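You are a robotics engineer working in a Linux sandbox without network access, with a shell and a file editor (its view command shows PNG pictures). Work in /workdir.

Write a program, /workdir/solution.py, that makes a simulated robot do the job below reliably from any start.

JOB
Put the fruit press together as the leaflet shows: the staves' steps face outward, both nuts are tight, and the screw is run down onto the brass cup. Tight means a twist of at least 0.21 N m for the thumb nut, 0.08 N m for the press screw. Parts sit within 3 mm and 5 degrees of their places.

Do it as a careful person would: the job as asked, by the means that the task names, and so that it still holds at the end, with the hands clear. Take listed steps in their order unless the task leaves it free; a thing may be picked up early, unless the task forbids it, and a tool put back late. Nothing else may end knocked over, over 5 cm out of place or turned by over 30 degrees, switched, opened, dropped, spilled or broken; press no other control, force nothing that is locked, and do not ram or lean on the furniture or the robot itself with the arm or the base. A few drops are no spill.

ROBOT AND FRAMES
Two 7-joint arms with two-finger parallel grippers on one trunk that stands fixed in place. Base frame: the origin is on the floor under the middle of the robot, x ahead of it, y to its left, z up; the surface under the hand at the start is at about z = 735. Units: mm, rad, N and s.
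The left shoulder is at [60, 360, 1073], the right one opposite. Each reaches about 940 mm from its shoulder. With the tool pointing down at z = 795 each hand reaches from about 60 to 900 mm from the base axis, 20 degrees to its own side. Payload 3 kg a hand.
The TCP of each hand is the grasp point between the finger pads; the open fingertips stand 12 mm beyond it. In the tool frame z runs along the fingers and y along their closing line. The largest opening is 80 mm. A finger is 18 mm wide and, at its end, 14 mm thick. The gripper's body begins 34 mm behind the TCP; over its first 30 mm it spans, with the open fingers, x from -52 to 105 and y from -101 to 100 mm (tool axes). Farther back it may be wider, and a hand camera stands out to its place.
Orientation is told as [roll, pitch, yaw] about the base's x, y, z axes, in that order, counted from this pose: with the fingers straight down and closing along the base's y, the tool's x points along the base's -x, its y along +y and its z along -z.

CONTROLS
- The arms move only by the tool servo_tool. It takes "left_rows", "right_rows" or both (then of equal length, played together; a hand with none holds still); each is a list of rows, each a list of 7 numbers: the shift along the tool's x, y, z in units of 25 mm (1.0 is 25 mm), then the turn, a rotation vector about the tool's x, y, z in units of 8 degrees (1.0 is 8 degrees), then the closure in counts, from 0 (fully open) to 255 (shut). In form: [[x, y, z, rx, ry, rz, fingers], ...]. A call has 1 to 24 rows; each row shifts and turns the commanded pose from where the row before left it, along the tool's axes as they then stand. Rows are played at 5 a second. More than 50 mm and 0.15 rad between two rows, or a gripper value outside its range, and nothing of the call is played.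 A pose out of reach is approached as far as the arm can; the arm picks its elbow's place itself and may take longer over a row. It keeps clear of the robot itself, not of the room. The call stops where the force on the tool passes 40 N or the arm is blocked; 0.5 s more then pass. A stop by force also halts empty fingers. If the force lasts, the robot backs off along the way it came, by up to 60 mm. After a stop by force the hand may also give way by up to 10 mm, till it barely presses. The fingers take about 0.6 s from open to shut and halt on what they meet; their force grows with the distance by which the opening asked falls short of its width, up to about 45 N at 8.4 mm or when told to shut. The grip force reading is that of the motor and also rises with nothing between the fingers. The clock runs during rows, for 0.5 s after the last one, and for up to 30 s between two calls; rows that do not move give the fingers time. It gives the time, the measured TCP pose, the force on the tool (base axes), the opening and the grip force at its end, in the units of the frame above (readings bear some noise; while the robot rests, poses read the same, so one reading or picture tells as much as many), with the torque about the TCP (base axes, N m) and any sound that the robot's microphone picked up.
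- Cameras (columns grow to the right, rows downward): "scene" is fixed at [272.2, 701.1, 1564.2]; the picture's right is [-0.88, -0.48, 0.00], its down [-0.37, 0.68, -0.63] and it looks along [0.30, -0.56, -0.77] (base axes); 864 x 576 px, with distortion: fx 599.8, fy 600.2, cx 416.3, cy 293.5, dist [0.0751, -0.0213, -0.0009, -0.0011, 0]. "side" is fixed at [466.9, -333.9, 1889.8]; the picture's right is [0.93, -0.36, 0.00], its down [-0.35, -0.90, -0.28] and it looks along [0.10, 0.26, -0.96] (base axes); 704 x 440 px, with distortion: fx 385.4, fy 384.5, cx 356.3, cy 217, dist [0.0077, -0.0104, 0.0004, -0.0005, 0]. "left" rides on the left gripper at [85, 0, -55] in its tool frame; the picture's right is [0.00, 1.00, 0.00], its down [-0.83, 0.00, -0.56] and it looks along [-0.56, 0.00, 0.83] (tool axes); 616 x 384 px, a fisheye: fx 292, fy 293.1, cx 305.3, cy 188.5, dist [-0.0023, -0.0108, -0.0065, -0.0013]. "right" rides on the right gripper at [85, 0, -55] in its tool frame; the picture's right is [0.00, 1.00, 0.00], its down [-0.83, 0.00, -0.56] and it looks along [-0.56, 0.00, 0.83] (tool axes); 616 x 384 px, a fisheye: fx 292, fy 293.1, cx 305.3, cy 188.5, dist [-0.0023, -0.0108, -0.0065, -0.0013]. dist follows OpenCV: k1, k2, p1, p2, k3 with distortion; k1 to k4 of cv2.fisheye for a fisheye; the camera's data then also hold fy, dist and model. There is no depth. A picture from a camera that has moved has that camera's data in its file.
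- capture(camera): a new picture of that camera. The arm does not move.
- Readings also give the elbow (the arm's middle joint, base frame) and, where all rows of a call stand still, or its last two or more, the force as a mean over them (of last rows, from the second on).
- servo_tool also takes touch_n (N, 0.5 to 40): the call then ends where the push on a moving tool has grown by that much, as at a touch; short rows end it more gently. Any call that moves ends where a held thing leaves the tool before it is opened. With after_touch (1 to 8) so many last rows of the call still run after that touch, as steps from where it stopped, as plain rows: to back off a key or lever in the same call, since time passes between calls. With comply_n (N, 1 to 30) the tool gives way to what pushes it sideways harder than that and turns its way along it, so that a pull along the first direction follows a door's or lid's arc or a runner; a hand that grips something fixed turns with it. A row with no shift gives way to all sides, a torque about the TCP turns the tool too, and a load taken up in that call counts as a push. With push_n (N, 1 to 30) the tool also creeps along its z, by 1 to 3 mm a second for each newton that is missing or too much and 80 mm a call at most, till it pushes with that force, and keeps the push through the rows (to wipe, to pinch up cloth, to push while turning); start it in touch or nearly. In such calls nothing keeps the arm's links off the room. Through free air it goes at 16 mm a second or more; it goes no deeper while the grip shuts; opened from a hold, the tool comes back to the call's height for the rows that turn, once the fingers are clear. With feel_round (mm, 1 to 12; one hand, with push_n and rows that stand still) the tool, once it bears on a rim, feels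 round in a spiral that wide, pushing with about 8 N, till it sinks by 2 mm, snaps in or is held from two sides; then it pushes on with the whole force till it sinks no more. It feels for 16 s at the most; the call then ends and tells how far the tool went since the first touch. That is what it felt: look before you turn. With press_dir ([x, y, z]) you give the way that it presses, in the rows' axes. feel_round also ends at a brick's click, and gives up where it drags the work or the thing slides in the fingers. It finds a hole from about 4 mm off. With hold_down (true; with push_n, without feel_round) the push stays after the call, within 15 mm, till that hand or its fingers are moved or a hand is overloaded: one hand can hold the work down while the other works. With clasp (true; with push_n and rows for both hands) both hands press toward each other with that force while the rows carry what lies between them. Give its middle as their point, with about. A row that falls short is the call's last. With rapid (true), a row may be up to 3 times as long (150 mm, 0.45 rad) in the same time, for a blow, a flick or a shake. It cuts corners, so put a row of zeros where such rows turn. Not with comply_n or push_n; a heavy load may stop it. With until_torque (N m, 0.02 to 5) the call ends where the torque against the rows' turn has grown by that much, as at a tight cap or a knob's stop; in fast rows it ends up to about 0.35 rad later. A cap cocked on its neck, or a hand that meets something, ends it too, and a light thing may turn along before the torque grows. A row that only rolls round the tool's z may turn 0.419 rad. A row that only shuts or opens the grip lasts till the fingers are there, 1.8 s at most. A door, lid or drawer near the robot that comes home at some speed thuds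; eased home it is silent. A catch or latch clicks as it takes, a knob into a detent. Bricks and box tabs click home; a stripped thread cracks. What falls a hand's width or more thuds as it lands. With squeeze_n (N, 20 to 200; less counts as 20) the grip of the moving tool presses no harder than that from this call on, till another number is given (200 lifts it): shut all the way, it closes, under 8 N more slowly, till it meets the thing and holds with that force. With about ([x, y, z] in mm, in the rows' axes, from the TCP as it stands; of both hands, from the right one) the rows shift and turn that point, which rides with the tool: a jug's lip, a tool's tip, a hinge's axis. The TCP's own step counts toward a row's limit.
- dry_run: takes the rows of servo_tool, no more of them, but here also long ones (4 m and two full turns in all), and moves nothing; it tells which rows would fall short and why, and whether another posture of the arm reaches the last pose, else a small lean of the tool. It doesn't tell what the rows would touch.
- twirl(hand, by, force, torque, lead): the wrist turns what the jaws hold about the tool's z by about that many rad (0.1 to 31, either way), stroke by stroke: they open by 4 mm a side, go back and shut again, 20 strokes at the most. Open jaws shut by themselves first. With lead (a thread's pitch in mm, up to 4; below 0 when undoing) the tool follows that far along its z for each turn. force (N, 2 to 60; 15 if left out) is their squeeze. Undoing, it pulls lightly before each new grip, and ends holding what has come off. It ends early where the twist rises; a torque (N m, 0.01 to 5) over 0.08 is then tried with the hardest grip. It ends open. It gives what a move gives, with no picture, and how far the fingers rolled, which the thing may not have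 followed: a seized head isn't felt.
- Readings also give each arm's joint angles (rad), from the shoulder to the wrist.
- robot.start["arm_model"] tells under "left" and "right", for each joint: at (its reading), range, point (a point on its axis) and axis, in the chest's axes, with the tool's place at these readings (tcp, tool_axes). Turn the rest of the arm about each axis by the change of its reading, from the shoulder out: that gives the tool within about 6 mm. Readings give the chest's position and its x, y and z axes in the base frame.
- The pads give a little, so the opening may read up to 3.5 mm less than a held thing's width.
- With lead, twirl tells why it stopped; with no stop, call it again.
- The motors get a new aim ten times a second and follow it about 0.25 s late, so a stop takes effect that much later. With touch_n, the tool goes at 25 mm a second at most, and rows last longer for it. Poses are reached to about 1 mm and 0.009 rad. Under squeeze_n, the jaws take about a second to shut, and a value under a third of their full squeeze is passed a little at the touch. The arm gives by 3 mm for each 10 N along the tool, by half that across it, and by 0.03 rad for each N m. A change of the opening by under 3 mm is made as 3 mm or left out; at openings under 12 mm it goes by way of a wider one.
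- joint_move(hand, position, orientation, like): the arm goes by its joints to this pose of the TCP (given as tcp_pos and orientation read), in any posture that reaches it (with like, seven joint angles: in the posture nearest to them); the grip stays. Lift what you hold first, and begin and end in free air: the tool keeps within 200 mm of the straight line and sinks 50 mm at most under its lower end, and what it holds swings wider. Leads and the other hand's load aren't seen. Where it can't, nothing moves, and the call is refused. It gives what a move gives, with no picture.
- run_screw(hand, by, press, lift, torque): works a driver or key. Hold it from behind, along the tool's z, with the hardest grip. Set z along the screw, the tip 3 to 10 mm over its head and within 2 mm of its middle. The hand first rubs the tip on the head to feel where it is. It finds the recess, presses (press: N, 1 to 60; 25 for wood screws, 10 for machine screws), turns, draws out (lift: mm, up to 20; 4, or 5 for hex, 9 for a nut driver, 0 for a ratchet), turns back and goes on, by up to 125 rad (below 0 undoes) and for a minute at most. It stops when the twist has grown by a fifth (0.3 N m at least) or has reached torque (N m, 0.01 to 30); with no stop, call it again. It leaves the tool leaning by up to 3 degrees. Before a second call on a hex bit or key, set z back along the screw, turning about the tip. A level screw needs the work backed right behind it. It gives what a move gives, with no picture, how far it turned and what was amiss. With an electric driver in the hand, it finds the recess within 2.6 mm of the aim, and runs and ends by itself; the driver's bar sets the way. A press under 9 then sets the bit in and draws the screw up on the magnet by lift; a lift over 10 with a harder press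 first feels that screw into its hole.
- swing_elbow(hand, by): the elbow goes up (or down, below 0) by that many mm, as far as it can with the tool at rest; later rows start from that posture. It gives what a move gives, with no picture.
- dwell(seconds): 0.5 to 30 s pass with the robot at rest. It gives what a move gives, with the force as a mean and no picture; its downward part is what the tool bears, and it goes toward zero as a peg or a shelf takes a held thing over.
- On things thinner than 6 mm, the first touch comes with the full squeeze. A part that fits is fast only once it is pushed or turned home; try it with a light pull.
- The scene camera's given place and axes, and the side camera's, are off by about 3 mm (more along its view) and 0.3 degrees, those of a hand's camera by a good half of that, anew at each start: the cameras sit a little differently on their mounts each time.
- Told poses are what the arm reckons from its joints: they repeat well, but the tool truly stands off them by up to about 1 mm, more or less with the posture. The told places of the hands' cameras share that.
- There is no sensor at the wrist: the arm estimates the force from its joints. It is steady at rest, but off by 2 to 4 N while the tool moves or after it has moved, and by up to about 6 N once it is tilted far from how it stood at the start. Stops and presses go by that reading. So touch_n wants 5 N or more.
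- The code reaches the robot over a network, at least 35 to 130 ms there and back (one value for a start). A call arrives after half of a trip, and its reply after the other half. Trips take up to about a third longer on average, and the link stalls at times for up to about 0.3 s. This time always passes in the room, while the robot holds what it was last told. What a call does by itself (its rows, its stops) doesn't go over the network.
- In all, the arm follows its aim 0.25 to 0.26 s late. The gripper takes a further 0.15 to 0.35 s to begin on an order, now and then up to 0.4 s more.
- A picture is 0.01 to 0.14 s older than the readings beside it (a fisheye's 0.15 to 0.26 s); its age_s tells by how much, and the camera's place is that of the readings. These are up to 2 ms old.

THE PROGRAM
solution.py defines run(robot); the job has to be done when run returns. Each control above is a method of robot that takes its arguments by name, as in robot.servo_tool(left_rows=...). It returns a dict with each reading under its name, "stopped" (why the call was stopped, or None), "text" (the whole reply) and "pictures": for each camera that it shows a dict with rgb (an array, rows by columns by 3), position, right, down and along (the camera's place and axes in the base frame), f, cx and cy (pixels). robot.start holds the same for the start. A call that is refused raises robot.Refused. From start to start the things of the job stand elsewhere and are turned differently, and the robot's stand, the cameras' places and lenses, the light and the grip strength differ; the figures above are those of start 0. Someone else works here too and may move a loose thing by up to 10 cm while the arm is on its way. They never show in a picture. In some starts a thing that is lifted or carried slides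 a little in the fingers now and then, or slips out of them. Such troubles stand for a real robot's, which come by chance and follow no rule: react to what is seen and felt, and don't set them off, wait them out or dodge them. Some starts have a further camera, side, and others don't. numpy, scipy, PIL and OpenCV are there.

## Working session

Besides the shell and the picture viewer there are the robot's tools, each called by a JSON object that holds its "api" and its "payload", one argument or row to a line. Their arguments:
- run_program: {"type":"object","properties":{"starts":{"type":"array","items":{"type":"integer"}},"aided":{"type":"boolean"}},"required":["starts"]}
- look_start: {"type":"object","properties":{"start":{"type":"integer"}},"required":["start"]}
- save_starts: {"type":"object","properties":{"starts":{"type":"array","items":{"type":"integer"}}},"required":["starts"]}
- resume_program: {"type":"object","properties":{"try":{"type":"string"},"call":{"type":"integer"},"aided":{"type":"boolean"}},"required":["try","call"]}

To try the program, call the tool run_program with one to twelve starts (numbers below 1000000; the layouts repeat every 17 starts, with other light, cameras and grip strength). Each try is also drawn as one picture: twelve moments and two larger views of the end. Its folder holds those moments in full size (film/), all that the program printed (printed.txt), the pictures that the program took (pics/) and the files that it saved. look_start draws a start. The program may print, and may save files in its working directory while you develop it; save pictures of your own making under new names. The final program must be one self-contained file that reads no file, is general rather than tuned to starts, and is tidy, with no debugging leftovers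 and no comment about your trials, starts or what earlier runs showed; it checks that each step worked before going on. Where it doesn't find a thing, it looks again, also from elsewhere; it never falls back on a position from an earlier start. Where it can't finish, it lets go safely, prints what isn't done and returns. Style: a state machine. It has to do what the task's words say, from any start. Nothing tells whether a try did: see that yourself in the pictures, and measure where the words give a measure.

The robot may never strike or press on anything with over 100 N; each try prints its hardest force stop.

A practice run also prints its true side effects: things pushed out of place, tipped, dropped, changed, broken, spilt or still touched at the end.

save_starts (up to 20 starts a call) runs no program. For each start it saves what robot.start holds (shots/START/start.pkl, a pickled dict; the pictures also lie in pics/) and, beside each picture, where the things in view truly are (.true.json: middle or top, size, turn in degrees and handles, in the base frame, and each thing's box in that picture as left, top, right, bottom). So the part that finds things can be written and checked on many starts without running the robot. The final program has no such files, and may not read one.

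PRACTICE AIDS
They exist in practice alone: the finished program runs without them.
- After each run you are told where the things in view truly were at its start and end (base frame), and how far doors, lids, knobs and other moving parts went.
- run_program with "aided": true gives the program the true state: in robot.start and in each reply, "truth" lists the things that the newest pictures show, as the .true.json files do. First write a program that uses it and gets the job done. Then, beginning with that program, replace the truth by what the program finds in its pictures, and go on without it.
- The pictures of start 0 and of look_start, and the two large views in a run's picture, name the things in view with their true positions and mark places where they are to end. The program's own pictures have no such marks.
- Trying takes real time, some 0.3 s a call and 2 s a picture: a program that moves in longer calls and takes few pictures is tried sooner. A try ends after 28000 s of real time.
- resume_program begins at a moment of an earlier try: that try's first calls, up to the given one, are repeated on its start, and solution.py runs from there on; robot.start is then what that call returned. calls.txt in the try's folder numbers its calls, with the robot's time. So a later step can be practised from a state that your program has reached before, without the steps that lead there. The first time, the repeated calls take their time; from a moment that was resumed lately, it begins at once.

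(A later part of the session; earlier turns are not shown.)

{"api": "run_program", "payload": {
  "starts": [0,18,19]
}}

```text
start 0: the program ran to its end; ended at 826 s after 322 calls; force stops 0; side effects: none; picture: runs/018_start0/film.png
truly, at the start (base frame, mm): press base middle [581.0, -112.0, 837.0], turned 177.0 degrees; stave middle [487.0, 129.0, 793.0], turned -93.0 degrees; stave middle [485.0, 78.0, 793.0], turned -93.0 degrees; stave middle [529.0, 127.0, 793.0], turned -93.0 degrees; stave middle [527.0, 76.0, 793.0], turned -93.0 degrees; stave middle [571.0, 125.0, 793.0], turned -93.0 degrees; stave middle [568.0, 74.0, 793.0], turned -93.0 degrees; stave middle [613.0, 123.0, 793.0], turned -93.0 degrees; stave middle [610.0, 72.0, 793.0], turned -93.0 degrees; stave middle [655.0, 121.0, 793.0], turned -93.0 degrees; stave middle [652.0, 69.0, 793.0], turned -93.0 degrees; wide hoop middle [578.0, 395.0, 743.0], turned 106.0 degrees; narrow hoop middle [853.0, 285.0, 743.0], turned 122.0 degrees; pressing plate middle [505.0, -325.0, 771.0], turned -95.0 degrees; thrust cup middle [610.0, -289.0, 743.0], turned -116.0 degrees; press beam middle [754.0, -402.0, 748.0], turned -72.0 degrees
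truly, at the end (base frame, mm): press base middle [580.0, -112.0, 837.0], turned 177.0 degrees; stave middle [549.0, -75.0, 830.0], turned -147.0 degrees; stave middle [576.0, -178.0, 830.0], turned -3.0 degrees; stave middle [582.0, -67.0, 830.0], turned 176.0 degrees; stave middle [631.0, -143.0, 830.0], turned 69.0 degrees; stave middle [525.0, -137.0, 830.0], turned -75.0 degrees; stave middle [527.0, -102.0, 830.0], turned -111.0 degrees; stave middle [614.0, -79.0, 830.0], turned 141.0 degrees; stave middle [609.0, -169.0, 830.0], turned 32.0 degrees; stave middle [633.0, -108.0, 830.0], turned 105.0 degrees; stave middle [544.0, -166.0, 830.0], turned -39.0 degrees; wide hoop middle [579.0, -121.0, 806.0], turned -93.0 degrees; narrow hoop middle [580.0, -122.0, 870.0], turned 87.0 degrees; pressing plate middle [580.0, -123.0, 834.0], turned -108.0 degrees; thrust cup middle [579.0, -124.0, 866.0], turned -159.0 degrees; press beam middle [579.0, -122.0, 920.0], turned 177.0 degrees
TIGHTEN: the nut does not come tight
REACH: the nut is not where it was
Not done: nut, screw
time 825.8 cpu 64

start 18: the program ran to its end; ended at 142 s after 63 calls; force stops 0; side effects: none; picture: runs/018_start18/film.png
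truly, at the start (base frame, mm): press base middle [623.0, -189.0, 837.0], turned -91.0 degrees; stave middle [506.0, 31.0, 793.0], turned -90.0 degrees; stave middle [506.0, -21.0, 793.0], turned -90.0 degrees; stave middle [548.0, 31.0, 793.0], turned -90.0 degrees; stave middle [548.0, -21.0, 793.0], turned -90.0 degrees; stave middle [590.0, 31.0, 793.0], turned -90.0 degrees; stave middle [590.0, -21.0, 793.0], turned -90.0 degrees; stave middle [632.0, 31.0, 793.0], turned -90.0 degrees; stave middle [632.0, -21.0, 793.0], turned -90.0 degrees; stave middle [674.0, 31.0, 793.0], turned -90.0 degrees; stave middle [674.0, -21.0, 793.0], turned -90.0 degrees; wide hoop middle [495.0, 165.0, 743.0], turned -50.0 degrees; narrow hoop middle [719.0, 208.0, 743.0], turned 122.0 degrees; pressing plate middle [669.0, -406.0, 771.0], turned -153.0 degrees; thrust cup middle [442.0, -542.0, 743.0], turned 97.0 degrees; press beam middle [892.0, -484.0, 748.0], turned -16.0 degrees
truly, at the end (base frame, mm): press base middle [623.0, -189.0, 837.0], turned -91.0 degrees; stave middle [506.0, 31.0, 793.0], turned -90.0 degrees; stave middle [506.0, -21.0, 793.0], turned -90.0 degrees; stave middle [548.0, 31.0, 793.0], turned -90.0 degrees; stave middle [548.0, -21.0, 793.0], turned -90.0 degrees; stave middle [578.0, -188.0, 830.0], turned -92.0 degrees; stave middle [590.0, -21.0, 793.0], turned -90.0 degrees; stave middle [632.0, 32.0, 793.0], turned -90.0 degrees; stave middle [587.0, -221.0, 830.0], turned -55.0 degrees; stave middle [674.0, 31.0, 793.0], turned -90.0 degrees; stave middle [674.0, -21.0, 793.0], turned -90.0 degrees; wide hoop middle [495.0, 165.0, 743.0], turned -50.0 degrees; narrow hoop middle [719.0, 208.0, 743.0], turned 122.0 degrees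; pressing plate middle [669.0, -406.0, 771.0], turned -153.0 degrees; thrust cup middle [442.0, -542.0, 743.0], turned 97.0 degrees; press beam middle [892.0, -484.0, 748.0], turned -16.0 degrees
CARRY: the stave has slipped out of the fingers
Not done: stave, wide hoop, narrow hoop, plate, cup, beam, nut, screw
time 142.1 cpu 50

start 19: the program ran to its end; ended at 472 s after 215 calls; force stops 0; side effects: press hoop low is still touched; picture: runs/018_start19/film.png
truly, at the start (base frame, mm): press base middle [664.0, -75.0, 837.0], turned -10.0 degrees; stave middle [502.0, 175.0, 793.0], turned -89.0 degrees; stave middle [503.0, 123.0, 793.0], turned -89.0 degrees; stave middle [544.0, 176.0, 793.0], turned -89.0 degrees; stave middle [545.0, 124.0, 793.0], turned -89.0 degrees; stave middle [586.0, 176.0, 793.0], turned -89.0 degrees; stave middle [587.0, 124.0, 793.0], turned -89.0 degrees; stave middle [628.0, 177.0, 793.0], turned -89.0 degrees; stave middle [629.0, 125.0, 793.0], turned -89.0 degrees; stave middle [670.0, 177.0, 793.0], turned -89.0 degrees; stave middle [671.0, 125.0, 793.0], turned -89.0 degrees; wide hoop middle [525.0, 331.0, 743.0], turned -39.0 degrees; narrow hoop middle [807.0, 207.0, 743.0], turned -64.0 degrees; pressing plate middle [461.0, -318.0, 771.0], turned -85.0 degrees; thrust cup middle [465.0, -179.0, 743.0], turned 159.0 degrees; press beam middle [698.0, -426.0, 748.0], turned -80.0 degrees
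truly, at the end (base frame, mm): press base middle [664.0, -75.0, 837.0], turned -10.0 degrees; stave middle [676.0, -10.0, 830.0], turned 169.0 degrees; stave middle [706.0, -26.0, 830.0], turned 134.0 degrees; stave middle [642.0, -15.0, 830.0], turned -154.0 degrees; stave middle [716.0, -92.0, 830.0], turned 62.0 degrees; stave middle [656.0, -121.0, 830.0], turned -10.0 degrees; stave middle [626.0, -104.0, 830.0], turned -46.0 degrees; stave middle [721.0, -57.0, 830.0], turned 97.0 degrees; stave middle [617.0, -39.0, 830.0], turned -118.0 degrees; stave middle [691.0, -116.0, 830.0], turned 26.0 degrees; stave middle [611.0, -73.0, 830.0], turned -83.0 degrees; wide hoop middle [322.0, 560.0, 1098.0], turned 0.0 degrees; narrow hoop middle [807.0, 207.0, 743.0], turned -64.0 degrees; pressing plate middle [461.0, -318.0, 771.0], turned -85.0 degrees; thrust cup middle [465.0, -179.0, 743.0], turned 159.0 degrees; press beam middle [698.0, -426.0, 748.0], turned -80.0 degrees
INSERT: the wide hoop did not go in
INSERT: the wide hoop did not go in
INSERT: the wide hoop did not go in
INSERT: the wide hoop did not go in
INSERT: the wide hoop did not go in
INSERT: the wide hoop did not go in
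INSERT: the wide hoop did not go in
INSERT: the wide hoop did not go in
INSERT: the wide hoop did not go in
Not done: wide hoop, narrow hoop, plate, cup, beam, nut, screw
time 471.9 cpu 57
```

```bash
cd /workdir && sed -n 1,75p runs/018_start0/log.txt | cut -c1-220
```

```text
SURVEY cpu 1
  #1 t2 l 9 [ 659.8  429.9 1110.3   -0.1    0.     9.9] F [0.5, -0.7, -2.0] Tz -0.16 w 80.1 
  #2 look
  #3 look
  #4 t5 l 7 [ 440.4  430.3 1129.8   -0.2   -0.    15.3] F [0.4, -0.2, -2.0] Tz -0.1 w 80.1 
  #5 look
  #6 look
  #7 t7 l 9 [ 440.6  149.6 1130.1    0.1   -0.1   14.8] F [0.3, -1.3, -1.4] Tz -0.27 w 80.1 
  #8 look
  #9 look
  #10 t10 l 7 [ 660.2  150.7 1110.1   -0.2    0.1   10.2] F [-1.1, -1.8, -1.3] Tz -0.41 w 80.1 
  #11 look
  #12 look
CALIBRATE cpu 37
  #13 t43 l 13 [ 398.1  558.8 1128.3    0.4    0.    -0.2] F [-0.4, -0.9, -0.6] Tz -0.2 w 80.1 
  #14 t47 r 15 [ 510.6 -218.9  987.1   99.    -0.4    0.1] F [0.4, 0.9, 1.0] Tz -0.23 w 50.0 
  #15 look
  #16 t52 r 21 [ 460.5 -113.6  988.6  -50.    -0.4   -0. ] F [0.0, 1.9, 0.6] Tz -0.15 w 28.1 
  #17 look
  #18 t56 r 13 [ 397.3 -560.8 1128.7   -0.3    0.2   -0.3] F [0.8, 0.6, -0.9] Tz -0.08 w 28.1 
  #19 t60 l 17 [ 542.    -8.7  988.9 -117.9    0.2   -0.1] F [1.2, -1.0, -0.9] Tz -0.32 w 50.0 
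  #20 look
  #21 t64 l 21 [464.7 -93.2 988.7  31.9   0.1  -0.1] F [0.2, -0.5, 0.3] Tz -0.31 w 28.1 
  #22 look
  mount [-1.77 -1.43  1.71 -0.07 -0.18 -0.07]
  mount [-0.56 -2.53 -2.58 -0.01 -0.01  0.04]
   base [ 581.  -122.3  735.1  176.5]
   leaflet [805.6 -51.8 735.   -2.7]
   rack [570.7  99.5 735.  177.2]
   stave [655.6 121.  743.  177.4]
   stave [653.1  69.2 743.  177.2]
   stave [613.5 123.  743.  177.4]
   stave [611.3  71.3 743.  177.4]
   stave [571.5 124.8 743.  177.2]
   stave [569.2  73.3 743.  178.4]
   stave [529.5 127.2 743.  176. ]
   stave [527.3  75.5 743.  178. ]
   stave [487.6 128.9 743.  176.1]
   stave [485.2  77.3 743.  177.4]
   screw [ 640.3 -396.   735.    82.9]
   block [ 639.9 -395.3  735.    82.7]
   beam [ 755.4 -402.2  735.   108. ]
   wide hoop [578.9 395.  735.  106.7]
   narrow hoop [854.  284.6 735.  121.5]
   plate [ 506.2 -325.   735.     0. ]
   cup [ 610.5 -289.   735.     0. ]
   nut [ 488.8 -505.3  735.     0.9]
   nut [ 664.3 -514.1  735.    -0.1]
CHOOSE cpu 44
===== stave left grip [-3.   0.  95.5 90.   0.   0. ] 0 seat [ 33. -45.  45.   0.   0. -54.]
REACH cpu 45
  #23 t75 l 18 [489.2 129.7 883.1 -93.8   0.1   0.1] F [0.4, -1.7, -1.5] Tz -0.2 w 24.0 
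  #24 look
    stave m0.39 [ 0.52 -0.91  0.    0.    0.    1.17] -> [487.2 129.9 743.  177.2]
    stave m0.21 [-0.  0.  0.  0.  0.  0.] -> [487.6 128.9 743.   -3.9]
GRASP cpu 45
  #25 t78 l 11{'touch_n': 8} [490.7 129.4 838.4 -92.7  -0.4  -0.2] F [1.1, -1.1, 1.1] Tz 0.05 w 24.0 
  #26 look
    stave m0.49 [-0.15  0.7   0.    0.    0.    0.21] -> [487.3 129.2 743.  177.4]
    stave m0.27 [ 1.06 -0.53  0.    0.    0.    4.48] -> [488.2 129.3 743.    1.7]
  #27 t80 l 1 [490.7 129.3 838.5 -92.7  -0.4  -0.2] F [1.1, -1.2, 1.3] Tz 0.07 w 7.1 
CARRY cpu 45
  #28 t81 l 4 [490.4 129.4 861.9 -92.7  -0.4  -0.2] F [0.8, -0.6, -0.6] Tz -0.2 w 7.1 
  #29 t86 l 20 [ 551.7  -77.5  911.5 -147.4    0.     0.2] F [0.5, -0.9, -1.5] Tz -0.04 w 7.1 
ALIGN cpu 45
  #30 look
    stave(held) m0.61 [-0.13  0.03 -0.24 -0.26  0.34 -0.17] -> [-0.13  0.03 -0.24 -0.26  0.34 -0.17]
    base m0.87 [ 0.23 -0.38  0.22  0.    0.    0.08] -> [ 580.8 -121.9  735.3  176.6]
INSERT cpu 45
  #31 t88 l 5{'touch_n': 10} [ 552.3  -77.4  897.7 -147.9   -0.1   -0.3] F [-0.2, -0.1, 1.0] Tz -0.11 w 7.1 
  #32 t91 l 11{'touch_n': 6} [ 552.6  -77.5  875.6 -147.4   -0.6   -0.2] F [1.0, -1.1, 0.7] Tz -0.17 w 7.1 ['stopped in row 11 (left hand): the force on the tool changed by as much as was asked; the commanded pose now l'
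RELEASE cpu 45
  #33 t92 l 1 [ 552.6  -77.5  875.5 -147.4   -0.6   -0.2] F [0.9, -1.2, 0.7] Tz -0.17 w 24.1 
  #34 t93 l 5 [ 552.4  -76.8  920.4 -147.4   -0.6   -0.2] F [-0.3, -0.8, 0.5] Tz -0.31 w 24.1 
  #35 look
```

```bash
cd /workdir && awk '/===== wide hoop/{f=1} f' runs/018_start0/log.txt | cut -c1-230
```

```text
===== wide hoop left grip [82.9  0.  16.4  0.   0.  20. ] 0 seat [  0.   0.  63.  -0.  -0. -90.]
REACH cpu 53
  #159 t340 r 17 [ 400.2 -560.2 1129.3    0.2   -0.    -0.3] F [0.2, 0.6, 0.4] Tz -0.22 w 24.1 
  #160 t343 l 13 [602.  315.  796.8 -73.5  -0.   20.1] F [-0.7, -0.1, -1.5] Tz -0.3 w 24.1 
  #161 look
    wide hoop m0.63 [ 0.93 -0.66  0.    0.    0.   -0.24] -> [578.5 393.9 735.  -73.6]
GRASP cpu 53
  #162 t346 l 12{'touch_n': 8} [602.6 314.1 750.4 -73.5   0.1  20. ] F [0.6, 0.2, -1.1] Tz -0.16 w 24.1 
  #163 look
    wide hoop m0.52 [-0.23  0.26  0.    0.    0.   -0.06] -> [578.7 394.2 735.  -73.6]
  #164 t348 l 1 [602.6 314.  750.4 -73.5  -0.   20.1] F [0.8, -0.2, -0.6] Tz -0.11 w 9.5 
CARRY cpu 53
  #165 t349 l 4 [602.7 315.3 774.3 -73.5  -0.   19.8] F [-0.1, -0.3, -4.7] Tz -0.29 w 9.7 
  #166 t355 l 24 [587.4 -40.4 971.6  86.2   0.   19.8] F [-0.2, -1.1, -2.1] Tz -0.16 w 9.7 
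  #167 t356 l 4 [587.  -40.5 915.5  86.2  -0.   19.7] F [0.0, -1.0, -1.0] Tz -0.17 w 9.7 
ALIGN cpu 53
  #168 look
    wide hoop(held) m0.51 [ 0.47 -0.07 -0.5  -0.07  0.84 -0.27] -> [ 0.47 -0.07 -0.5  -0.07  0.84 -0.27]
    base m0.78 [ 0.06 -0.38  0.54  0.    0.    0.48] -> [ 581.1 -122.1  735.3  176.6]
INSERT cpu 54
  #169 t358 l 6{'touch_n': 10} [586.1 -39.2 900.2  86.2   0.   19.5] F [-0.3, -2.1, 0.0] Tz -0.15 w 9.7 
  #170 t364 l 24{'touch_n': 6} [586.1 -37.2 833.6  86.1  -0.4  19. ] F [1.4, -1.7, -1.5] Tz -0.31 w 9.7 
  #171 t366 l 9{'touch_n': 6} [586.5 -36.6 813.5  86.2  -0.3  19.8] F [0.3, -2.7, 2.1] Tz -0.27 w 9.7 ['stopped in row 9 (left hand): the force on the tool changed by as much as was asked; the commanded pose now li']
RELEASE cpu 54
  #172 t367 l 1 [586.5 -36.6 813.5  86.2  -0.3  19.7] F [0.3, -2.5, 2.3] Tz -0.27 w 25.7 
  #173 t369 l 6 [585.9 -37.1 892.7  86.1  -0.2  19.8] F [-0.2, -1.5, -2.3] Tz -0.3 w 25.7 
  #174 look
    wide hoop m0.82 [-0.78  0.42  0.26 -0.03  0.24 -0.26] -> [ 581.  -120.5  798.5   86.2]
CHOOSE cpu 54
===== narrow hoop left grip [  76.9   -0.    16.4 -180.    -0.   -20. ] 0 seat [  0.   0. 127.  -0.  -0. -90.]
REACH cpu 54
  #175 t374 l 21 [814.4 350.4 796.5 -58.7   0.1 -20. ] F [0.2, -1.1, -0.8] Tz -0.15 w 25.7 
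  #176 look
    narrow hoop m0.56 [0.64 0.68 0.   0.   0.   0.39] -> [853.1 284.8 735.  121.9]
GRASP cpu 54
  #177 t377 l 12{'touch_n': 8} [812.6 349.8 751.7 -58.1   0.1 -20. ] F [1.0, 0.7, 1.4] Tz -0.24 w 25.7 
  #178 look
    narrow hoop m0.46 [-0.5  -0.15  0.    0.    0.   -0.23] -> [853.5 284.4 735.  121.6]
  #179 t379 l 1 [812.5 349.8 751.8 -58.1   0.1 -20. ] F [0.7, 0.4, 1.0] Tz -0.16 w 9.7 
CARRY cpu 54
  #180 t380 l 4 [812.6 350.3 775.4 -58.2   0.1 -19.8] F [-0.7, -1.4, -1.6] Tz -0.18 w 9.7 
  #181 t385 l 21 [587.3 -46.2 922.2 -93.1  -0.1 -20.4] F [1.1, -3.4, -0.5] Tz -0.07 w 9.7 
ALIGN cpu 54
  #182 look
    narrow hoop(held) m0.72 [ 0.8   0.16 -0.6  -0.03 -0.1  -0.07] -> [ 0.8   0.16 -0.6  -0.03 -0.1  -0.07]
    base m0.67 [ 0.48 -0.19  0.15  0.    0.    0.09] -> [ 580.6 -121.9  735.4  176.6]
INSERT cpu 54
  #183 t387 l 7{'touch_n': 10} [584.4 -45.8 900.7 -93.5   0.2 -19.9] F [1.2, -3.0, -0.6] Tz -0.11 w 9.7 
  #184 t390 l 11{'touch_n': 6} [586.3 -45.2 879.1 -93.4   0.1 -20.1] F [-0.7, -1.6, 0.2] Tz -0.08 w 9.7 ['stopped in row 11 (left hand): the force on the tool changed by as much as was asked; the commanded pose now l']
RELEASE cpu 54
  #185 t391 l 1 [586.3 -45.2 879.  -93.4   0.1 -20.1] F [-0.9, -1.6, 0.2] Tz -0.07 w 25.7 
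  #186 t393 l 5 [586.  -45.4 924.  -93.5   0.1 -20.1] F [0.4, -2.4, 0.0] Tz -0.27 w 25.7 
  #187 look
    narrow hoop m0.72 [-0.37  0.2  -0.66 -0.31 -0.58 -0.07] -> [ 581.9 -121.4  861.7   86.6]
CHOOSE cpu 54
===== plate right grip [ 0.  0. 65.  0.  0.  0.] 0 seat [   0.    0.   63.   -0.   -0. -140.]
REACH cpu 56
  #188 t398 l 17 [ 399.4  560.2 1129.3    0.1   -0.2   -0. ] F [-1.1, -2.2, -0.2] Tz -0.39 w 25.7 
  #189 t401 r 11 [ 505.4 -325.7  844.8   49.8    0.1   -0.3] F [0.8, 0.9, -0.3] Tz -0.07 w 43.2 
  #190 look
    plate m0.49 [-0.32 -0.43  0.    0.    0.    0.  ] -> [ 506.3 -325.5  735.    50. ]
GRASP cpu 56
  #191 t404 r 11{'touch_n': 8} [ 506.9 -325.3  800.4   50.3   -0.2    0.3] F [0.5, -0.4, 1.0] Tz -0.02 w 43.2 
  #192 look
    plate m0.45 [0.63 0.42 0.   0.   0.   0.  ] -> [ 506.4 -324.8  735.    50. ]
  #193 t406 r 1 [ 507.  -325.3  799.9   50.3   -0.2    0.4] F [0.7, -0.5, 1.1] Tz -0.01 w 27.0 
CARRY cpu 56
  #194 t408 r 4 [ 506.3 -325.4  823.4   50.3   -0.2    0.4] F [-0.3, 1.2, -0.6] Tz -0.07 w 27.0 
  #195 t412 r 17 [ 581.2 -122.3  970.1   36.5    0.1   -0. ] F [1.1, -0.2, -1.8] Tz -0.15 w 27.0 
ALIGN cpu 56
  #196 look
    plate(held) m0.61 [ 0.15  0.25 -1.45  0.11 -0.06 -0.  ] -> [ 0.15  0.25 -1.45  0.11 -0.06 -0.  ]
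    base m0.67 [-1.35  1.06  0.01  0.    0.   -0.06] -> [ 581.9 -123.   735.4  176.6]
INSERT cpu 56
  #197 t414 r 7{'touch_n': 10} [ 582.1 -123.3  948.4   36.6    0.1    0. ] F [0.8, -1.2, 0.6] Tz -0.2 w 27.0 
  #198 t419 r 24{'touch_n': 6} [ 582.7 -123.1  881.6   36.5    0.1    0. ] F [0.2, 0.5, -0.4] Tz -0.14 w 27.0 
  #199 t422 r 9{'touch_n': 6} [ 582.6 -122.6  862.7   36.6    0.1   -0. ] F [0.6, 0.2, -0.8] Tz -0.13 w 27.0 ['stopped in row 8 (right hand): the force on the tool changed by as much as was asked; the commanded pose now l']
RELEASE cpu 56
  #200 t423 r 1 [ 582.6 -122.6  862.7   36.6    0.1   -0. ] F [0.5, 0.2, -0.6] Tz -0.13 w 43.2 
  #201 t424 r 5 [ 582.8 -122.9  908.    36.5    0.1   -0. ] F [0.0, 0.6, 1.8] Tz -0.08 w 43.2 
  #202 look
    plate m0.67 [ 0.28 -0.18 -0.23 -0.04 -1.34 -0.  ] -> [ 582.7 -122.4  798.2   36.6]
CHOOSE cpu 56
===== cup right grip [ 0.  0. 20.  0.  0.  0.] 0 seat [ 0.  0. 60.  0.  0.  0.]
REACH cpu 59
  #203 t432 r 17 [ 609.9 -289.5  799.7   80.2    0.    -0.2] F [1.2, 0.3, 2.0] Tz -0.17 w 51.2 
  #204 look
    cup m0.83 [-0.6  -0.48  0.    0.    0.   -0.  ] -> [ 610.9 -289.6  735.    80. ]
GRASP cpu 60
  #205 t435 r 11{'touch_n': 8} [ 611.2 -289.4  754.6   80.1   -0.3    0.3] F [0.6, 0.6, -1.2] Tz 0.05 w 51.2 
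  #206 look
    cup m0.70 [-0.81  0.17  0.    0.    0.   -0.  ] -> [ 610.6 -290.4  735.    80. ]
  #207 t437 r 1 [ 611.1 -289.4  754.6   80.1   -0.2    0.3] F [0.5, 0.6, -1.3] Tz 0.06 w 34.9 
CARRY cpu 60
  #208 t438 r 4 [ 610.9 -289.2  778.6   80.1   -0.2    0.3] F [-0.3, -0.3, -0.2] Tz -0.06 w 34.9 
  #209 t443 r 19 [ 583.  -123.3  914.2   36.1    0.1   -1.3] F [1.6, 0.5, 1.3] Tz -0.14 w 34.9 
ALIGN cpu 60
  #210 look
    cup(held) m0.75 [ 0.52 -0.08 -0.36  0.04  0.68 -0.  ] -> [ 0.52 -0.08 -0.36  0.04  0.68 -0.  ]
    plate m0.65 [-0.   -0.28 -0.02 -0.    0.   -0.  ] -> [ 582.9 -122.6  798.2   36.6]
INSERT cpu 60
  #211 t445 r 7{'touch_n': 10} [ 581.5 -123.1  893.9   36.6    0.1   -1.8] F [0.3, 0.4, -0.6] Tz -0.1 w 34.9 
  #212 t447 r 9{'touch_n': 6} [ 581.5 -123.8  878.5   36.6   -0.    -2.3] F [0.6, 0.8, 1.8] Tz -0.05 w 34.9 ['stopped in row 8 (right hand): the force on the tool changed by as much as was asked; the commanded pose now l']
RELEASE cpu 60
  #213 t448 r 1 [ 581.5 -123.8  878.5   36.7   -0.    -2.3] F [0.1, 0.7, 1.7] Tz -0.05 w 51.9 
  #214 t450 r 5 [ 581.7 -124.2  923.1   36.6   -0.    -2.3] F [0.6, 0.5, 1.2] Tz -0.18 w 51.9 
  #215 look
    cup m0.73 [ 0.16 -0.12  0.37 -0.26 -0.47  0.  ] -> [ 581.8 -123.9  858.    36.6]
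CHOOSE cpu 60
===== beam right grip [-27.1   0.   19.4   0.    0.  -20. ] 0 seat [  0.   0. 172.   0.   0. 180.]
REACH cpu 61
  #216 t455 r 16 [ 764.4 -426.9  799.8  108.1   -0.   -19.9] F [0.2, -0.1, 1.1] Tz -0.13 w 45.9 
  #217 look
    beam m0.73 [ 0.44  0.36  0.    0.    0.   -0.04] -> [ 755.  -401.9  735.   108. ]
GRASP cpu 61
  #218 t458 r 12{'touch_n': 8} [ 763.3 -428.1  753.7  108.1    0.   -19.9] F [1.6, -0.3, 2.8] Tz 0.04 w 45.9 
  #219 look
    beam m0.46 [ 0.42  0.75  0.    0.    0.   -0.22] -> [ 754.1 -401.7  735.   107.8]
  #220 t460 r 1 [ 763.3 -428.1  753.7  108.1   -0.1  -19.9] F [1.5, 0.0, 3.7] Tz 0.12 w 29.8 
CARRY cpu 61
  #221 t462 r 4 [ 763.2 -428.8  777.5  108.1    0.1  -20.1] F [1.5, 0.8, -1.9] Tz -0.06 w 29.8 
  #222 t467 r 24 [ 555.6 -120.6  982.1   -3.3   -0.4  -20.1] F [0.9, -0.2, -4.1] Tz -0.14 w 29.8 
  #223 t468 r 4 [ 555.7 -120.6  982.2   -3.3   -0.3  -20. ] F [0.3, 0.4, -3.8] Tz -0.14 w 29.8 
ALIGN cpu 61
  #224 look
    beam(held) m0.52 [-0.34 -0.   -0.82  0.34  0.13 -0.02] -> [-0.34 -0.   -0.82  0.34  0.13 -0.02]
    base m0.84 [ 0.1  -0.94  0.01  0.    0.   -0.23] -> [ 581.8 -122.1  735.4  176.3]
INSERT cpu 61
  #225 t471 r 7{'touch_n': 10} [ 554.2 -120.2  961.9   -4.     0.7  -20.3] F [1.3, -1.2, -1.8] Tz 0.05 w 29.8 
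  #226 t472 r 16{'touch_n': 6} [ 555.5 -120.   958.2   -3.5    0.2  -19.9] F [0.5, -0.4, -1.6] Tz -0.02 w 29.8 ['stopped in row 5 (right hand): the force on the tool changed by as much as was asked; the commanded pose now l']
  #227 t476 r 15{'touch_n': 6} [ 554.4 -120.   926.5   -3.6    0.5  -20.3] F [0.4, -0.5, -2.0] Tz -0.11 w 29.8 ['stopped in row 15 (right hand): the force on the tool changed by as much as was asked; the commanded pose now ']
RELEASE cpu 61
  #228 t477 r 1 [ 554.5 -119.8  926.7   -3.5    0.4  -20.2] F [0.4, -0.5, 1.4] Tz -0.11 w 45.7 
  #229 t479 r 5 [ 554.4 -120.3  971.4   -3.6    0.5  -20.2] F [0.6, -1.2, 0.7] Tz 0.05 w 45.7 
  #230 look
    beam m0.72 [ 0.12 -0.05  0.58  0.18 -0.12  0.03] -> [ 581.6 -121.7  908.    -3.6]
CHOOSE cpu 61
===== nut right grip [ 0.  0. 14.  0.  0.  0.] 0 seat [ 98.   0. 198.  -0.  -0. -90.]
REACH cpu 62
  #231 t483 r 13 [ 489.2 -505.4  794.1   31.     0.    -0.3] F [0.1, -0.4, 0.5] Tz -0.19 w 45.7 
  #232 look
    nut m0.48 [ 2.55 -1.01  0.    0.    0.    3.75] -> [ 491.5 -504.8  735.    34.6]
GRASP cpu 62
  #233 t486 r 12{'touch_n': 8} [ 492.  -504.8  749.2   34.7   -0.     0.5] F [0.8, -0.1, 0.2] Tz -0.05 w 45.7 
  #234 look
    nut m0.47 [2.02 0.53 0.   0.   0.   1.49] -> [ 492.8 -503.3  735.    36.1]
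  #235 t488 r 1 [ 491.9 -504.7  749.1   34.7    0.     0.5] F [0.7, -0.1, 0.4] Tz -0.05 w 30.3 
CARRY cpu 62
  #236 t489 r 4 [ 491.2 -504.8  772.9   34.7    0.     0.5] F [0.0, -0.8, 0.4] Tz -0.12 w 30.3 
  #237 t492 r 13 [ 483.9 -115.9  977.7   86.3   -0.1   -0.1] F [0.2, -0.7, -0.2] Tz -0.03 w 30.3 
ALIGN cpu 62
  #238 look
    nut(held) m0.53 [-3.02 -0.02  0.48  0.13  0.9  -0.47] -> [-3.02 -0.02  0.48  0.13  0.9  -0.47]
    base m0.71 [ 0.21 -0.03 -0.19  0.    0.    0.28] -> [ 581.6 -122.   735.2  176.6]
INSERT cpu 63
  #239 t494 r 6{'touch_n': 10} [ 483.9 -119.9  958.5   86.3   -0.1   -1. ] F [-0.5, 0.5, 0.3] Tz -0.12 w 30.3 
  #240 t496 r 7{'touch_n': 6} [ 483.3 -118.7  954.2   85.8    0.3   -0.7] F [-0.1, -0.1, 0.6] Tz -0.28 w 30.3 ['stopped in row 5 (right hand): the force on the tool changed by as much as was asked; the commanded pose now l']
  #241 t497 r 6{'touch_n': 6} [ 483.9 -119.3  954.1   86.3    0.3   -0.8] F [0.3, -0.1, 1.3] Tz -0.24 w 30.3 ['stopped in row 3 (right hand): the force on the tool changed by as much as was asked; the commanded pose now l']
  #242 t504 r 2{'push_n': 8, 'feel_round': 3} [ 483.3 -115.1  946.6   86.5    0.1   -1.2] F [-0.6, -1.0, 0.9] Tz -0.08 w 29.8 ['the right tool went since the first touch: [-0.7, 4.2, -7.5]', 'stopped in row 2 (right hand): it sank
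TIGHTEN cpu 63
  #243 t570 r twirl{'by': 31, 'lead': 1.25, 'torque': 0.3} [ 483.1 -116.8  943.3  -64.1    1.1    0.5] F [1.5, -0.6, 0.4] Tz -0.28 w 46.1 ['fingers rolled: 18.326', 'strokes: 7']
  #244 t636 r twirl{'by': 31, 'lead': 1.25, 'torque': 0.3} [ 483.2 -117.3  939.8  -64.2    1.     0.5] F [-0.2, 1.6, -0.2] Tz -0.05 w 46.9 ['fingers rolled: 15.708', 'strokes: 6']
  #245 t682 r twirl{'by': 31, 'lead': 1.25, 'torque': 0.3} [ 482.8 -117.2  938.6  122.8   -0.8   -0.6] F [1.0, 1.6, 1.0] Tz -0.24 w 46.1 ['fingers rolled: 3.648', 'strokes: 5', 'stopped: the twist at the wrist rose to the torque a
  #246 t683 r 2 [ 482.8 -117.2  938.6  120.4   -0.5   -0.6] F [-3.1, -1.6, 4.7] Tz -0.04 w 30.8 
  #247 t684 r 2 [ 482.8 -117.2  938.5  118.4   -0.7   -0.5] F [5.4, 2.6, 0.8] Tz 0.14 w 30.8 
  #248 t685 r 2 [ 482.8 -117.1  938.4  116.1   -0.7   -0.4] F [4.9, 3.4, 0.8] Tz 0.34 w 30.9 
  #249 t686 r 2 [ 482.8 -117.1  938.4  113.2   -0.4   -0.8] F [0.3, 0.9, 0.8] Tz 0.23 w 30.9 
  #250 t687 r 1 [ 482.8 -117.1  938.3  112.9   -0.4   -0.9] F [4.9, 3.1, 0.6] Tz 0.06 w 30.9 
  #251 t688 r 2 [ 482.7 -117.   938.2  110.9   -0.6   -0.8] F [0.7, 2.4, 0.1] Tz 0.13 w 30.9 
  #252 t689 r 2 [ 482.7 -117.   938.2  108.    -0.4   -0.7] F [4.5, 2.9, 0.1] Tz 0.26 w 30.9 
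  #253 t690 r 2 [ 482.7 -117.   938.1  105.8   -0.4   -0.7] F [0.1, 0.7, 0.5] Tz 0.17 w 30.8 
  #254 t691 r 2 [ 482.7 -116.8  938.1  102.9   -0.5   -0.7] F [3.2, 2.2, 0.3] Tz 0.14 w 30.8 
  #255 t692 r 2 [ 482.7 -116.8  938.1  100.5   -0.6   -0.8] F [-0.1, 0.3, -0.4] Tz 0.08 w 30.4 
  #256 t693 r 2 [ 482.7 -116.8  938.1   97.9   -0.3   -0.7] F [-0.3, 0.3, 0.4] Tz 0.01 w 30.3 
  #257 t694 r 2 [ 482.7 -116.9  938.1   95.1   -0.6   -0.9] F [5.4, 2.1, -0.9] Tz -0.01 w 29.8 
  #258 t695 r 2 [ 482.8 -116.7  938.1   93.3   -0.3   -0.8] F [1.1, -0.4, -1.4] Tz 0.3 w 29.8 
  #259 t696 r 2 [ 482.9 -116.6  938.4   91.    -0.3   -0.8] F [4.8, 1.2, -1.0] Tz 0.38 w 29.8 
  #260 t697 r 2 [ 482.9 -116.6  938.4   88.6   -0.3   -0.9] F [0.3, 1.2, -0.5] Tz 0.46 w 29.8 
  #261 t710 r twirl{'by': 31, 'lead': 1.25, 'torque': 0.3} [ 483.  -116.4  938.4   84.5   -0.1   -1. ] F [0.3, 1.6, 0.4] Tz 0.06 w 46.6 ['fingers rolled: 0.017', 'strokes: 2', 'stopped: the twist at the wrist rose to the torque as
  #262 t711 r 2 [ 483.  -116.4  938.4   82.5    0.    -1.1] F [1.1, 2.8, 0.7] Tz 0.17 w 30.3 
  #263 t712 r 2 [ 483.1 -116.3  938.4   80.6   -0.    -1. ] F [0.2, 2.6, 0.4] Tz 0.66 w 30.3 
  #264 t713 r 2 [ 483.1 -116.1  938.4   78.    -0.1   -1. ] F [1.4, 2.6, 0.5] Tz 0.52 w 30.4 
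  #265 t714 r 2 [ 482.9 -116.   938.2   75.5   -0.    -1. ] F [2.5, 1.8, 1.2] Tz 0.23 w 30.8 
  #266 t715 r 1 [ 482.9 -116.   938.2   75.1   -0.1   -1. ] F [1.8, 1.3, 1.3] Tz 0.04 w 30.8 
  #267 t716 r 2 [ 483.  -115.8  938.2   72.9   -0.    -0.9] F [0.4, 0.1, 1.3] Tz 0.47 w 30.8 
  #268 t717 r 2 [ 482.9 -116.3  938.2   70.    -0.    -0.9] F [2.9, -0.2, 1.2] Tz 0.09 w 30.9 
  #269 t718 r 2 [ 483.  -116.2  938.2   67.9    0.1   -1.2] F [-0.1, 0.2, 2.5] Tz 0.36 w 30.9 
  #270 t719 r 2 [ 483.1 -116.1  938.1   65.2   -0.    -0.9] F [1.8, 1.2, 1.2] Tz 0.15 w 30.9 
  #271 t720 r 2 [ 483.1 -116.3  938.1   62.5    0.1   -1. ] F [4.7, 1.7, 0.9] Tz 0.3 w 30.8 
  #272 t721 r 2 [ 483.1 -116.4  938.1   59.8    0.1   -0.9] F [0.9, 0.8, 2.4] Tz 0.23 w 30.8 
  #273 t722 r 2 [ 483.2 -116.3  938.1   57.1    0.3   -1.2] F [1.1, 0.5, 1.8] Tz 0.12 w 30.4 
  #274 t723 r 2 [ 483.4 -116.4  938.    54.8    0.3   -0.8] F [-0.7, -0.8, 1.5] Tz 0.11 w 30.3 
  #275 t724 r 2 [ 483.5 -116.3  938.    51.8    0.3   -0.8] F [2.0, -0.1, 0.8] Tz -0.34 w 29.8 
  #276 t725 r 2 [ 483.6 -116.3  938.    50.1    0.4   -1. ] F [1.0, 0.9, 0.7] Tz 0.18 w 29.8 
  #277 t752 r twirl{'by': 31, 'lead': 1.25, 'torque': 0.3} [ 482.4 -116.2  938.9   83.8   -0.    -0.4] F [-0.1, -0.3, 1.3] Tz -0.23 w 46.9 ['fingers rolled: 2.426', 'strokes: 4', 'stopped: the twist at the wrist rose to the torque
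  #278 t754 r 2 [ 482.4 -116.2  939.    81.5    0.    -0.4] F [-0.4, -0.8, 0.5] Tz 0.0 w 29.9 
  #279 t755 r 2 [ 482.4 -116.2  939.    79.8   -0.1   -0.4] F [2.4, -1.0, 1.1] Tz 0.33 w 29.9 
  #280 t756 r 2 [ 482.5 -116.1  939.    77.5   -0.    -0.3] F [0.1, 0.1, 0.4] Tz 0.25 w 29.9 
  #281 t757 r 2 [ 482.6 -115.9  938.9   74.6   -0.    -0.3] F [0.6, 0.8, -0.1] Tz 0.22 w 30.3 
  #282 t758 r 1 [ 482.6 -115.9  938.9   74.3   -0.    -0.3] F [-0.1, 0.7, -0.3] Tz -0.06 w 30.3 
  #283 t759 r 2 [ 482.6 -115.8  938.9   72.2    0.    -0.3] F [-0.6, 0.4, 0.2] Tz 0.11 w 30.4 
  #284 t760 r 2 [ 482.7 -115.8  938.9   69.7   -0.    -0.3] F [3.3, 2.1, 0.7] Tz 0.24 w 30.8 
  #285 t761 r 2 [ 482.8 -115.8  938.9   67.2   -0.    -0.3] F [-1.0, 1.6, -0.2] Tz 0.2 w 30.8 
  #286 t762 r 2 [ 482.7 -116.2  938.8   64.5   -0.    -0.3] F [0.2, 0.4, 1.5] Tz 0.23 w 30.9 
  #287 t763 r 2 [ 482.8 -116.1  938.8   61.8    0.    -0.3] F [2.2, 0.5, 1.1] Tz -0.21 w 30.9 
  #288 t764 r 2 [ 482.8 -116.   938.8   59.3    0.    -0.2] F [2.0, -0.2, 1.7] Tz 0.07 w 30.9 
  #289 t765 r 2 [ 482.8 -116.2  938.8   56.8   -0.    -0.2] F [2.7, 1.4, 0.5] Tz 0.06 w 30.8 
  #290 t766 r 2 [ 482.8 -116.2  938.7   54.3    0.    -0.2] F [0.2, 1.1, -0.6] Tz 0.03 w 30.6 
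  #291 t767 r 2 [ 482.9 -116.2  938.7   51.5    0.    -0.5] F [2.3, 2.5, 0.2] Tz 0.03 w 30.4 
  #292 t768 r 2 [ 482.9 -116.3  938.7   48.7    0.    -0.5] F [1.6, 0.2, -0.3] Tz -0.27 w 30.1 
  #293 t780 r twirl{'by': 31, 'lead': 1.25, 'torque': 0.3} [ 483.1 -116.2  938.6   42.7   -0.4   -0.6] F [0.9, 0.0, 0.5] Tz -0.19 w 47.1 ['fingers rolled: 0.017', 'strokes: 2', 'stopped: the twist at the wrist rose to the torque a
  #294 t782 r 2 [ 483.2 -116.3  938.6   40.7   -0.3   -0.6] F [0.6, -0.6, 0.9] Tz 0.02 w 29.9 
  #295 t783 r 2 [ 483.4 -116.2  938.6   38.9   -0.2   -0.5] F [1.0, -0.9, 1.9] Tz 0.45 w 30.1 
  #296 t784 r 2 [ 483.5 -116.1  938.6   36.1   -0.4   -0.4] F [1.5, 0.4, 0.9] Tz 0.44 w 30.4 
  #297 t785 r 2 [ 483.6 -116.1  938.6   33.7   -0.3   -0.8] F [2.2, 0.0, 1.4] Tz 0.52 w 30.4 
  #298 t786 r 1 [ 483.6 -116.2  938.6   33.4   -0.3   -0.8] F [2.8, -0.7, 1.1] Tz 0.3 w 30.6 
  #299 t787 r 2 [ 483.7 -116.2  938.6   31.2   -0.1   -0.8] F [1.2, -1.8, 1.2] Tz 0.15 w 30.8 
  #300 t788 r 2 [ 483.8 -116.2  938.6   28.5    0.    -0.7] F [1.0, -0.2, -0.8] Tz 0.46 w 30.8 
  #301 t789 r 2 [ 483.9 -116.2  938.5   25.9   -0.2   -0.7] F [3.7, 0.2, -0.9] Tz 0.33 w 30.9 
  #302 t790 r 2 [ 483.3 -116.6  938.5   23.3   -0.    -0.7] F [0.9, 0.0, 0.9] Tz 0.07 w 30.9 
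  #303 t791 r 2 [ 483.4 -116.5  938.5   20.8   -0.2   -0.6] F [0.3, -0.4, 0.6] Tz 0.35 w 30.8 
  #304 t792 r 2 [ 483.5 -116.6  938.5   18.4   -0.    -0.6] F [0.6, 0.1, 1.0] Tz 0.26 w 30.8 
  #305 t793 r 2 [ 483.6 -116.6  938.5   15.6   -0.    -0.6] F [1.4, -1.0, 0.7] Tz -0.04 w 30.4 
  #306 t794 r 2 [ 483.7 -116.6  938.5   13.1   -0.    -0.6] F [2.6, -2.7, 0.5] Tz 0.25 w 30.3 
  #307 t795 r 2 [ 483.7 -116.7  938.5   10.2   -0.    -0.6] F [2.3, -2.0, -0.2] Tz 0.12 w 29.9 
  #308 t796 r 2 [ 483.8 -116.7  938.5    8.    -0.    -0.7] F [2.4, -2.3, 0.2] Tz 0.11 w 29.8 
  !!! the nut does not come tight
RECOVER cpu 63
  #309 t797 r 1 [ 483.8 -116.7  938.5    7.8   -0.    -0.7] F [0.2, 0.4, 0.2] Tz -0.08 w 46.8 
  #310 t799 r 5 [ 482.8 -115.9  984.     7.9    0.1   -0.7] F [-0.2, -0.1, -0.6] Tz -0.2 w 46.8 
CHOOSE cpu 63
===== nut left grip [ 0.  0. 14.  0.  0.  0.] 0 seat [ 95.  -0. 189.   0.  -0.  12.]
REACH cpu 63
  #311 t802 r 13 [ 398.3 -559.8 1130.9   -0.3   -0.1   -0.3] F [0.5, 1.1, 0.0] Tz 0.0 w 46.8 
  #312 t808 l 24 [ 486.7 -116.6  984.2 -171.6    0.3   -0.3] F [-0.6, -3.1, -0.3] Tz -0.37 w 46.8 
  #313 look
    nut m0.22 [ 0. -0.  0.  0. -0. -0.] -> [ 486.7 -116.3  924.1 -171.5]
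  !!! the nut is not where it was
RECOVER cpu 63
  #314 t809 l 1 [ 486.6 -116.4  984.3 -171.6    0.3   -0.3] F [-0.6, -3.0, -0.2] Tz -0.38 w 46.8 
  #315 t810 l 5 [ 486.5 -116.3 1029.3 -171.6    0.3   -0.3] F [-1.1, -1.6, -0.7] Tz -0.27 w 46.8 
SEARCH cpu 63
  #316 t814 l 18 [ 420.   -41.8 1034.9  -48.     0.1    9.9] F [-0.5, -3.1, -0.3] Tz -0.54 w 79.7 
  #317 look
  #318 t817 l 10 [ 407.8  -80.3 1034.9   12.     0.1    9.9] F [-0.3, -1.0, 0.6] Tz -0.19 w 79.7 
  #319 look
  #320 t822 l 18 [ 458.6  -33.5 1035.  -108.2   -0.2   10. ] F [-0.4, -1.4, -0.9] Tz -0.23 w 79.7 
  #321 look
GIVE_UP cpu 64
  #322 t826 l 16 [ 400.6  560.4 1128.2    0.2   -0.1   -0.2] F [0.1, -2.7, -0.7] Tz -0.29 w 79.7 
```

```bash
cd /workdir && awk '/===== stave/{f=1} f' runs/018_start18/log.txt | cut -c1-200 | tail -62
```

```text
  #32 t88 l 11{'touch_n': 6} [ 581.1 -186.9  877.   -91.8   -0.5  -10. ] F [-0.9, 0.0, 0.7] Tz 0.09 w 7.1 ['stopped in row 11 (left hand): the force on the tool changed by as much as was asked; the co
RELEASE cpu 47
  #33 t89 l 1 [ 581.1 -186.9  877.   -91.8   -0.5  -10. ] F [-0.7, 0.0, 0.6] Tz 0.09 w 24.2 
  #34 t91 l 5 [ 581.3 -186.8  921.9  -91.8   -0.5  -10. ] F [0.1, 0.0, -0.8] Tz -0.03 w 24.2 
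  #35 look
    stave m0.71 [ 0.06 -0.13 -0.71 -0.13  0.19  0.15] -> [ 578.  -188.   779.5  178.3]
CHOOSE cpu 47
===== stave left grip [ -3.   -1.   96.9  90.    0.  -10. ] 0 seat [ 33. -45.  45.   0.   0. -54.]
REACH cpu 48
  #36 t96 l 15 [634.9 -21.1 884.9 -90.2  -0.1 -10.1] F [-0.2, -0.1, -0.1] Tz 0.14 w 24.2 
  #37 look
    stave m0.66 [ 0.08 -0.49  0.    0.    0.    0.67] -> [ 632.2  -21.1  743.  -179.6]
    stave m0.43 [ 0.35 -0.74  0.    0.    0.    2.79] -> [632.6 -22.4 743.    2.5]
GRASP cpu 48
  #38 t98 l 12{'touch_n': 8} [635.8 -19.7 840.2 -89.8   0.2  -9.8] F [-0.3, -0.7, 0.7] Tz 0.13 w 24.2 
  #39 look
    stave m0.52 [-0.   -0.59  0.    0.    0.   -0.92] -> [632.1 -20.5 743.  179.5]
    stave m0.31 [0.69 1.01 0.   0.   0.   2.32] -> [632.8 -20.1 743.    2.7]
  #40 t100 l 1 [635.7 -19.7 840.1 -89.8   0.2  -9.8] F [-0.3, -0.8, 0.8] Tz 0.14 w 7.1 
CARRY cpu 48
  #41 t101 l 4 [635.6 -19.4 864.5 -89.8   0.2  -9.8] F [-1.5, -0.3, -1.1] Tz 0.05 w 7.1 
  #42 t106 l 20 [ 589.6 -218.   998.2  -55.4   -0.3  -10. ] F [-0.6, 0.2, 0.3] Tz 0.13 w 7.1 
ALIGN cpu 48
  #43 look
    stave(held) m0.80 [-0.66 -0.04  0.31 -0.13 -0.16 -0.15] -> [-0.66 -0.04  0.31 -0.13 -0.16 -0.15]
    base m0.89 [ 0.04 -0.37 -0.25  0.    0.   -0.17] -> [ 633.3 -189.   735.   -91.7]
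INSERT cpu 48
  #44 t111 l 22{'touch_n': 10} [ 589.3 -217.7  898.7  -56.     0.2   -9.9] F [-0.6, 0.2, 0.1] Tz 0.01 w 7.1 
  #45 t114 l 11{'touch_n': 6} [ 588.9 -218.2  877.2  -55.4   -0.3  -10. ] F [-1.3, 0.2, 1.1] Tz 0.1 w 7.1 ['stopped in row 11 (left hand): the force on the tool changed by as much as was asked; the co
RELEASE cpu 48
  #46 t115 l 1 [ 588.9 -218.2  877.2  -55.4   -0.3  -10. ] F [-1.4, 0.0, 0.6] Tz 0.12 w 24.2 
  #47 t117 l 5 [ 588.4 -218.1  922.3  -55.4   -0.3  -10. ] F [0.1, 1.4, 0.5] Tz 0.09 w 24.2 
  #48 look
    stave m0.73 [-0.04 -0.01 -0.47  0.08 -0.07 -0.15] -> [ 587.3 -221.7  779.5 -145.4]
CHOOSE cpu 48
===== stave left grip [-3.   4.5 96.9 90.  -0.  10. ] 0 seat [ -53.  -17.   45.   -0.   -0. -162.]
REACH cpu 49
  #49 t121 l 15 [635.5  25.7 884.2 -90.2   0.1   9.9] F [0.2, 0.2, -1.5] Tz 0.15 w 24.2 
  #50 look
    stave m0.50 [-0.07 -0.66  0.    0.    0.    0.7 ] -> [ 632.2   30.9  743.  -179.6]
    stave m0.37 [0.66 0.2  0.   0.   0.   2.83] -> [632.8  30.5 743.    2.5]
GRASP cpu 49
  #51 t124 l 11{'touch_n': 8} [634.6  25.8 840.  -89.7   0.1  10. ] F [-1.3, -0.9, 0.6] Tz -0.01 w 24.2 
  #52 look
    stave m0.66 [ 0.24 -0.    0.    0.    0.   -0.72] -> [632.   30.9 743.  179.7]
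    stave m0.36 [ 0.65 -0.15  0.    0.    0.    3.16] -> [632.9  30.8 743.    3.6]
  #53 t125 l 1 [634.6  25.9 840.1 -89.7  -0.   10. ] F [-1.4, -1.0, 0.8] Tz 0.0 w 7.1 
CARRY cpu 49
  #54 t126 l 4 [635.4  25.7 864.5 -89.6   0.1   9.9] F [-0.4, 0.4, -0.4] Tz 0.06 w 0.0 ['stopped in row 4 (left hand): the held thing left the tool; the commanded pose is now the measured one']
  !!! the stave has slipped out of the fingers
RECOVER cpu 49
  #55 t128 l 1 [635.3  25.7 864.5 -89.6   0.1   9.9] F [-0.4, 0.5, -0.6] Tz 0.06 w 23.9 
  #56 t129 l 5 [635.5  25.4 909.9 -89.7   0.1   9.9] F [-0.5, 0.9, -1.1] Tz -0.04 w 23.9 
SEARCH cpu 49
  #57 t132 l 10 [ 545.4   80.2 1034.9  -29.9   -0.1   10.1] F [0.6, 0.1, -0.8] Tz 0.1 w 79.9 
  #58 look
  #59 t134 l 10 [ 546.4   39.3 1035.2   30.     0.2    9.8] F [-0.2, -0.2, -0.3] Tz -0.03 w 79.9 
  #60 look
  #61 t138 l 17 [ 580.3  100.5 1034.3  -89.7    0.2    9.7] F [-0.5, -0.6, -1.5] Tz 0.09 w 79.9 
  #62 look
GIVE_UP cpu 50
  #63 t142 l 14 [ 401.2  560.4 1131.5   -0.1    0.2    0.3] F [0.5, -0.2, -0.5] Tz 0.01 w 79.9 
```

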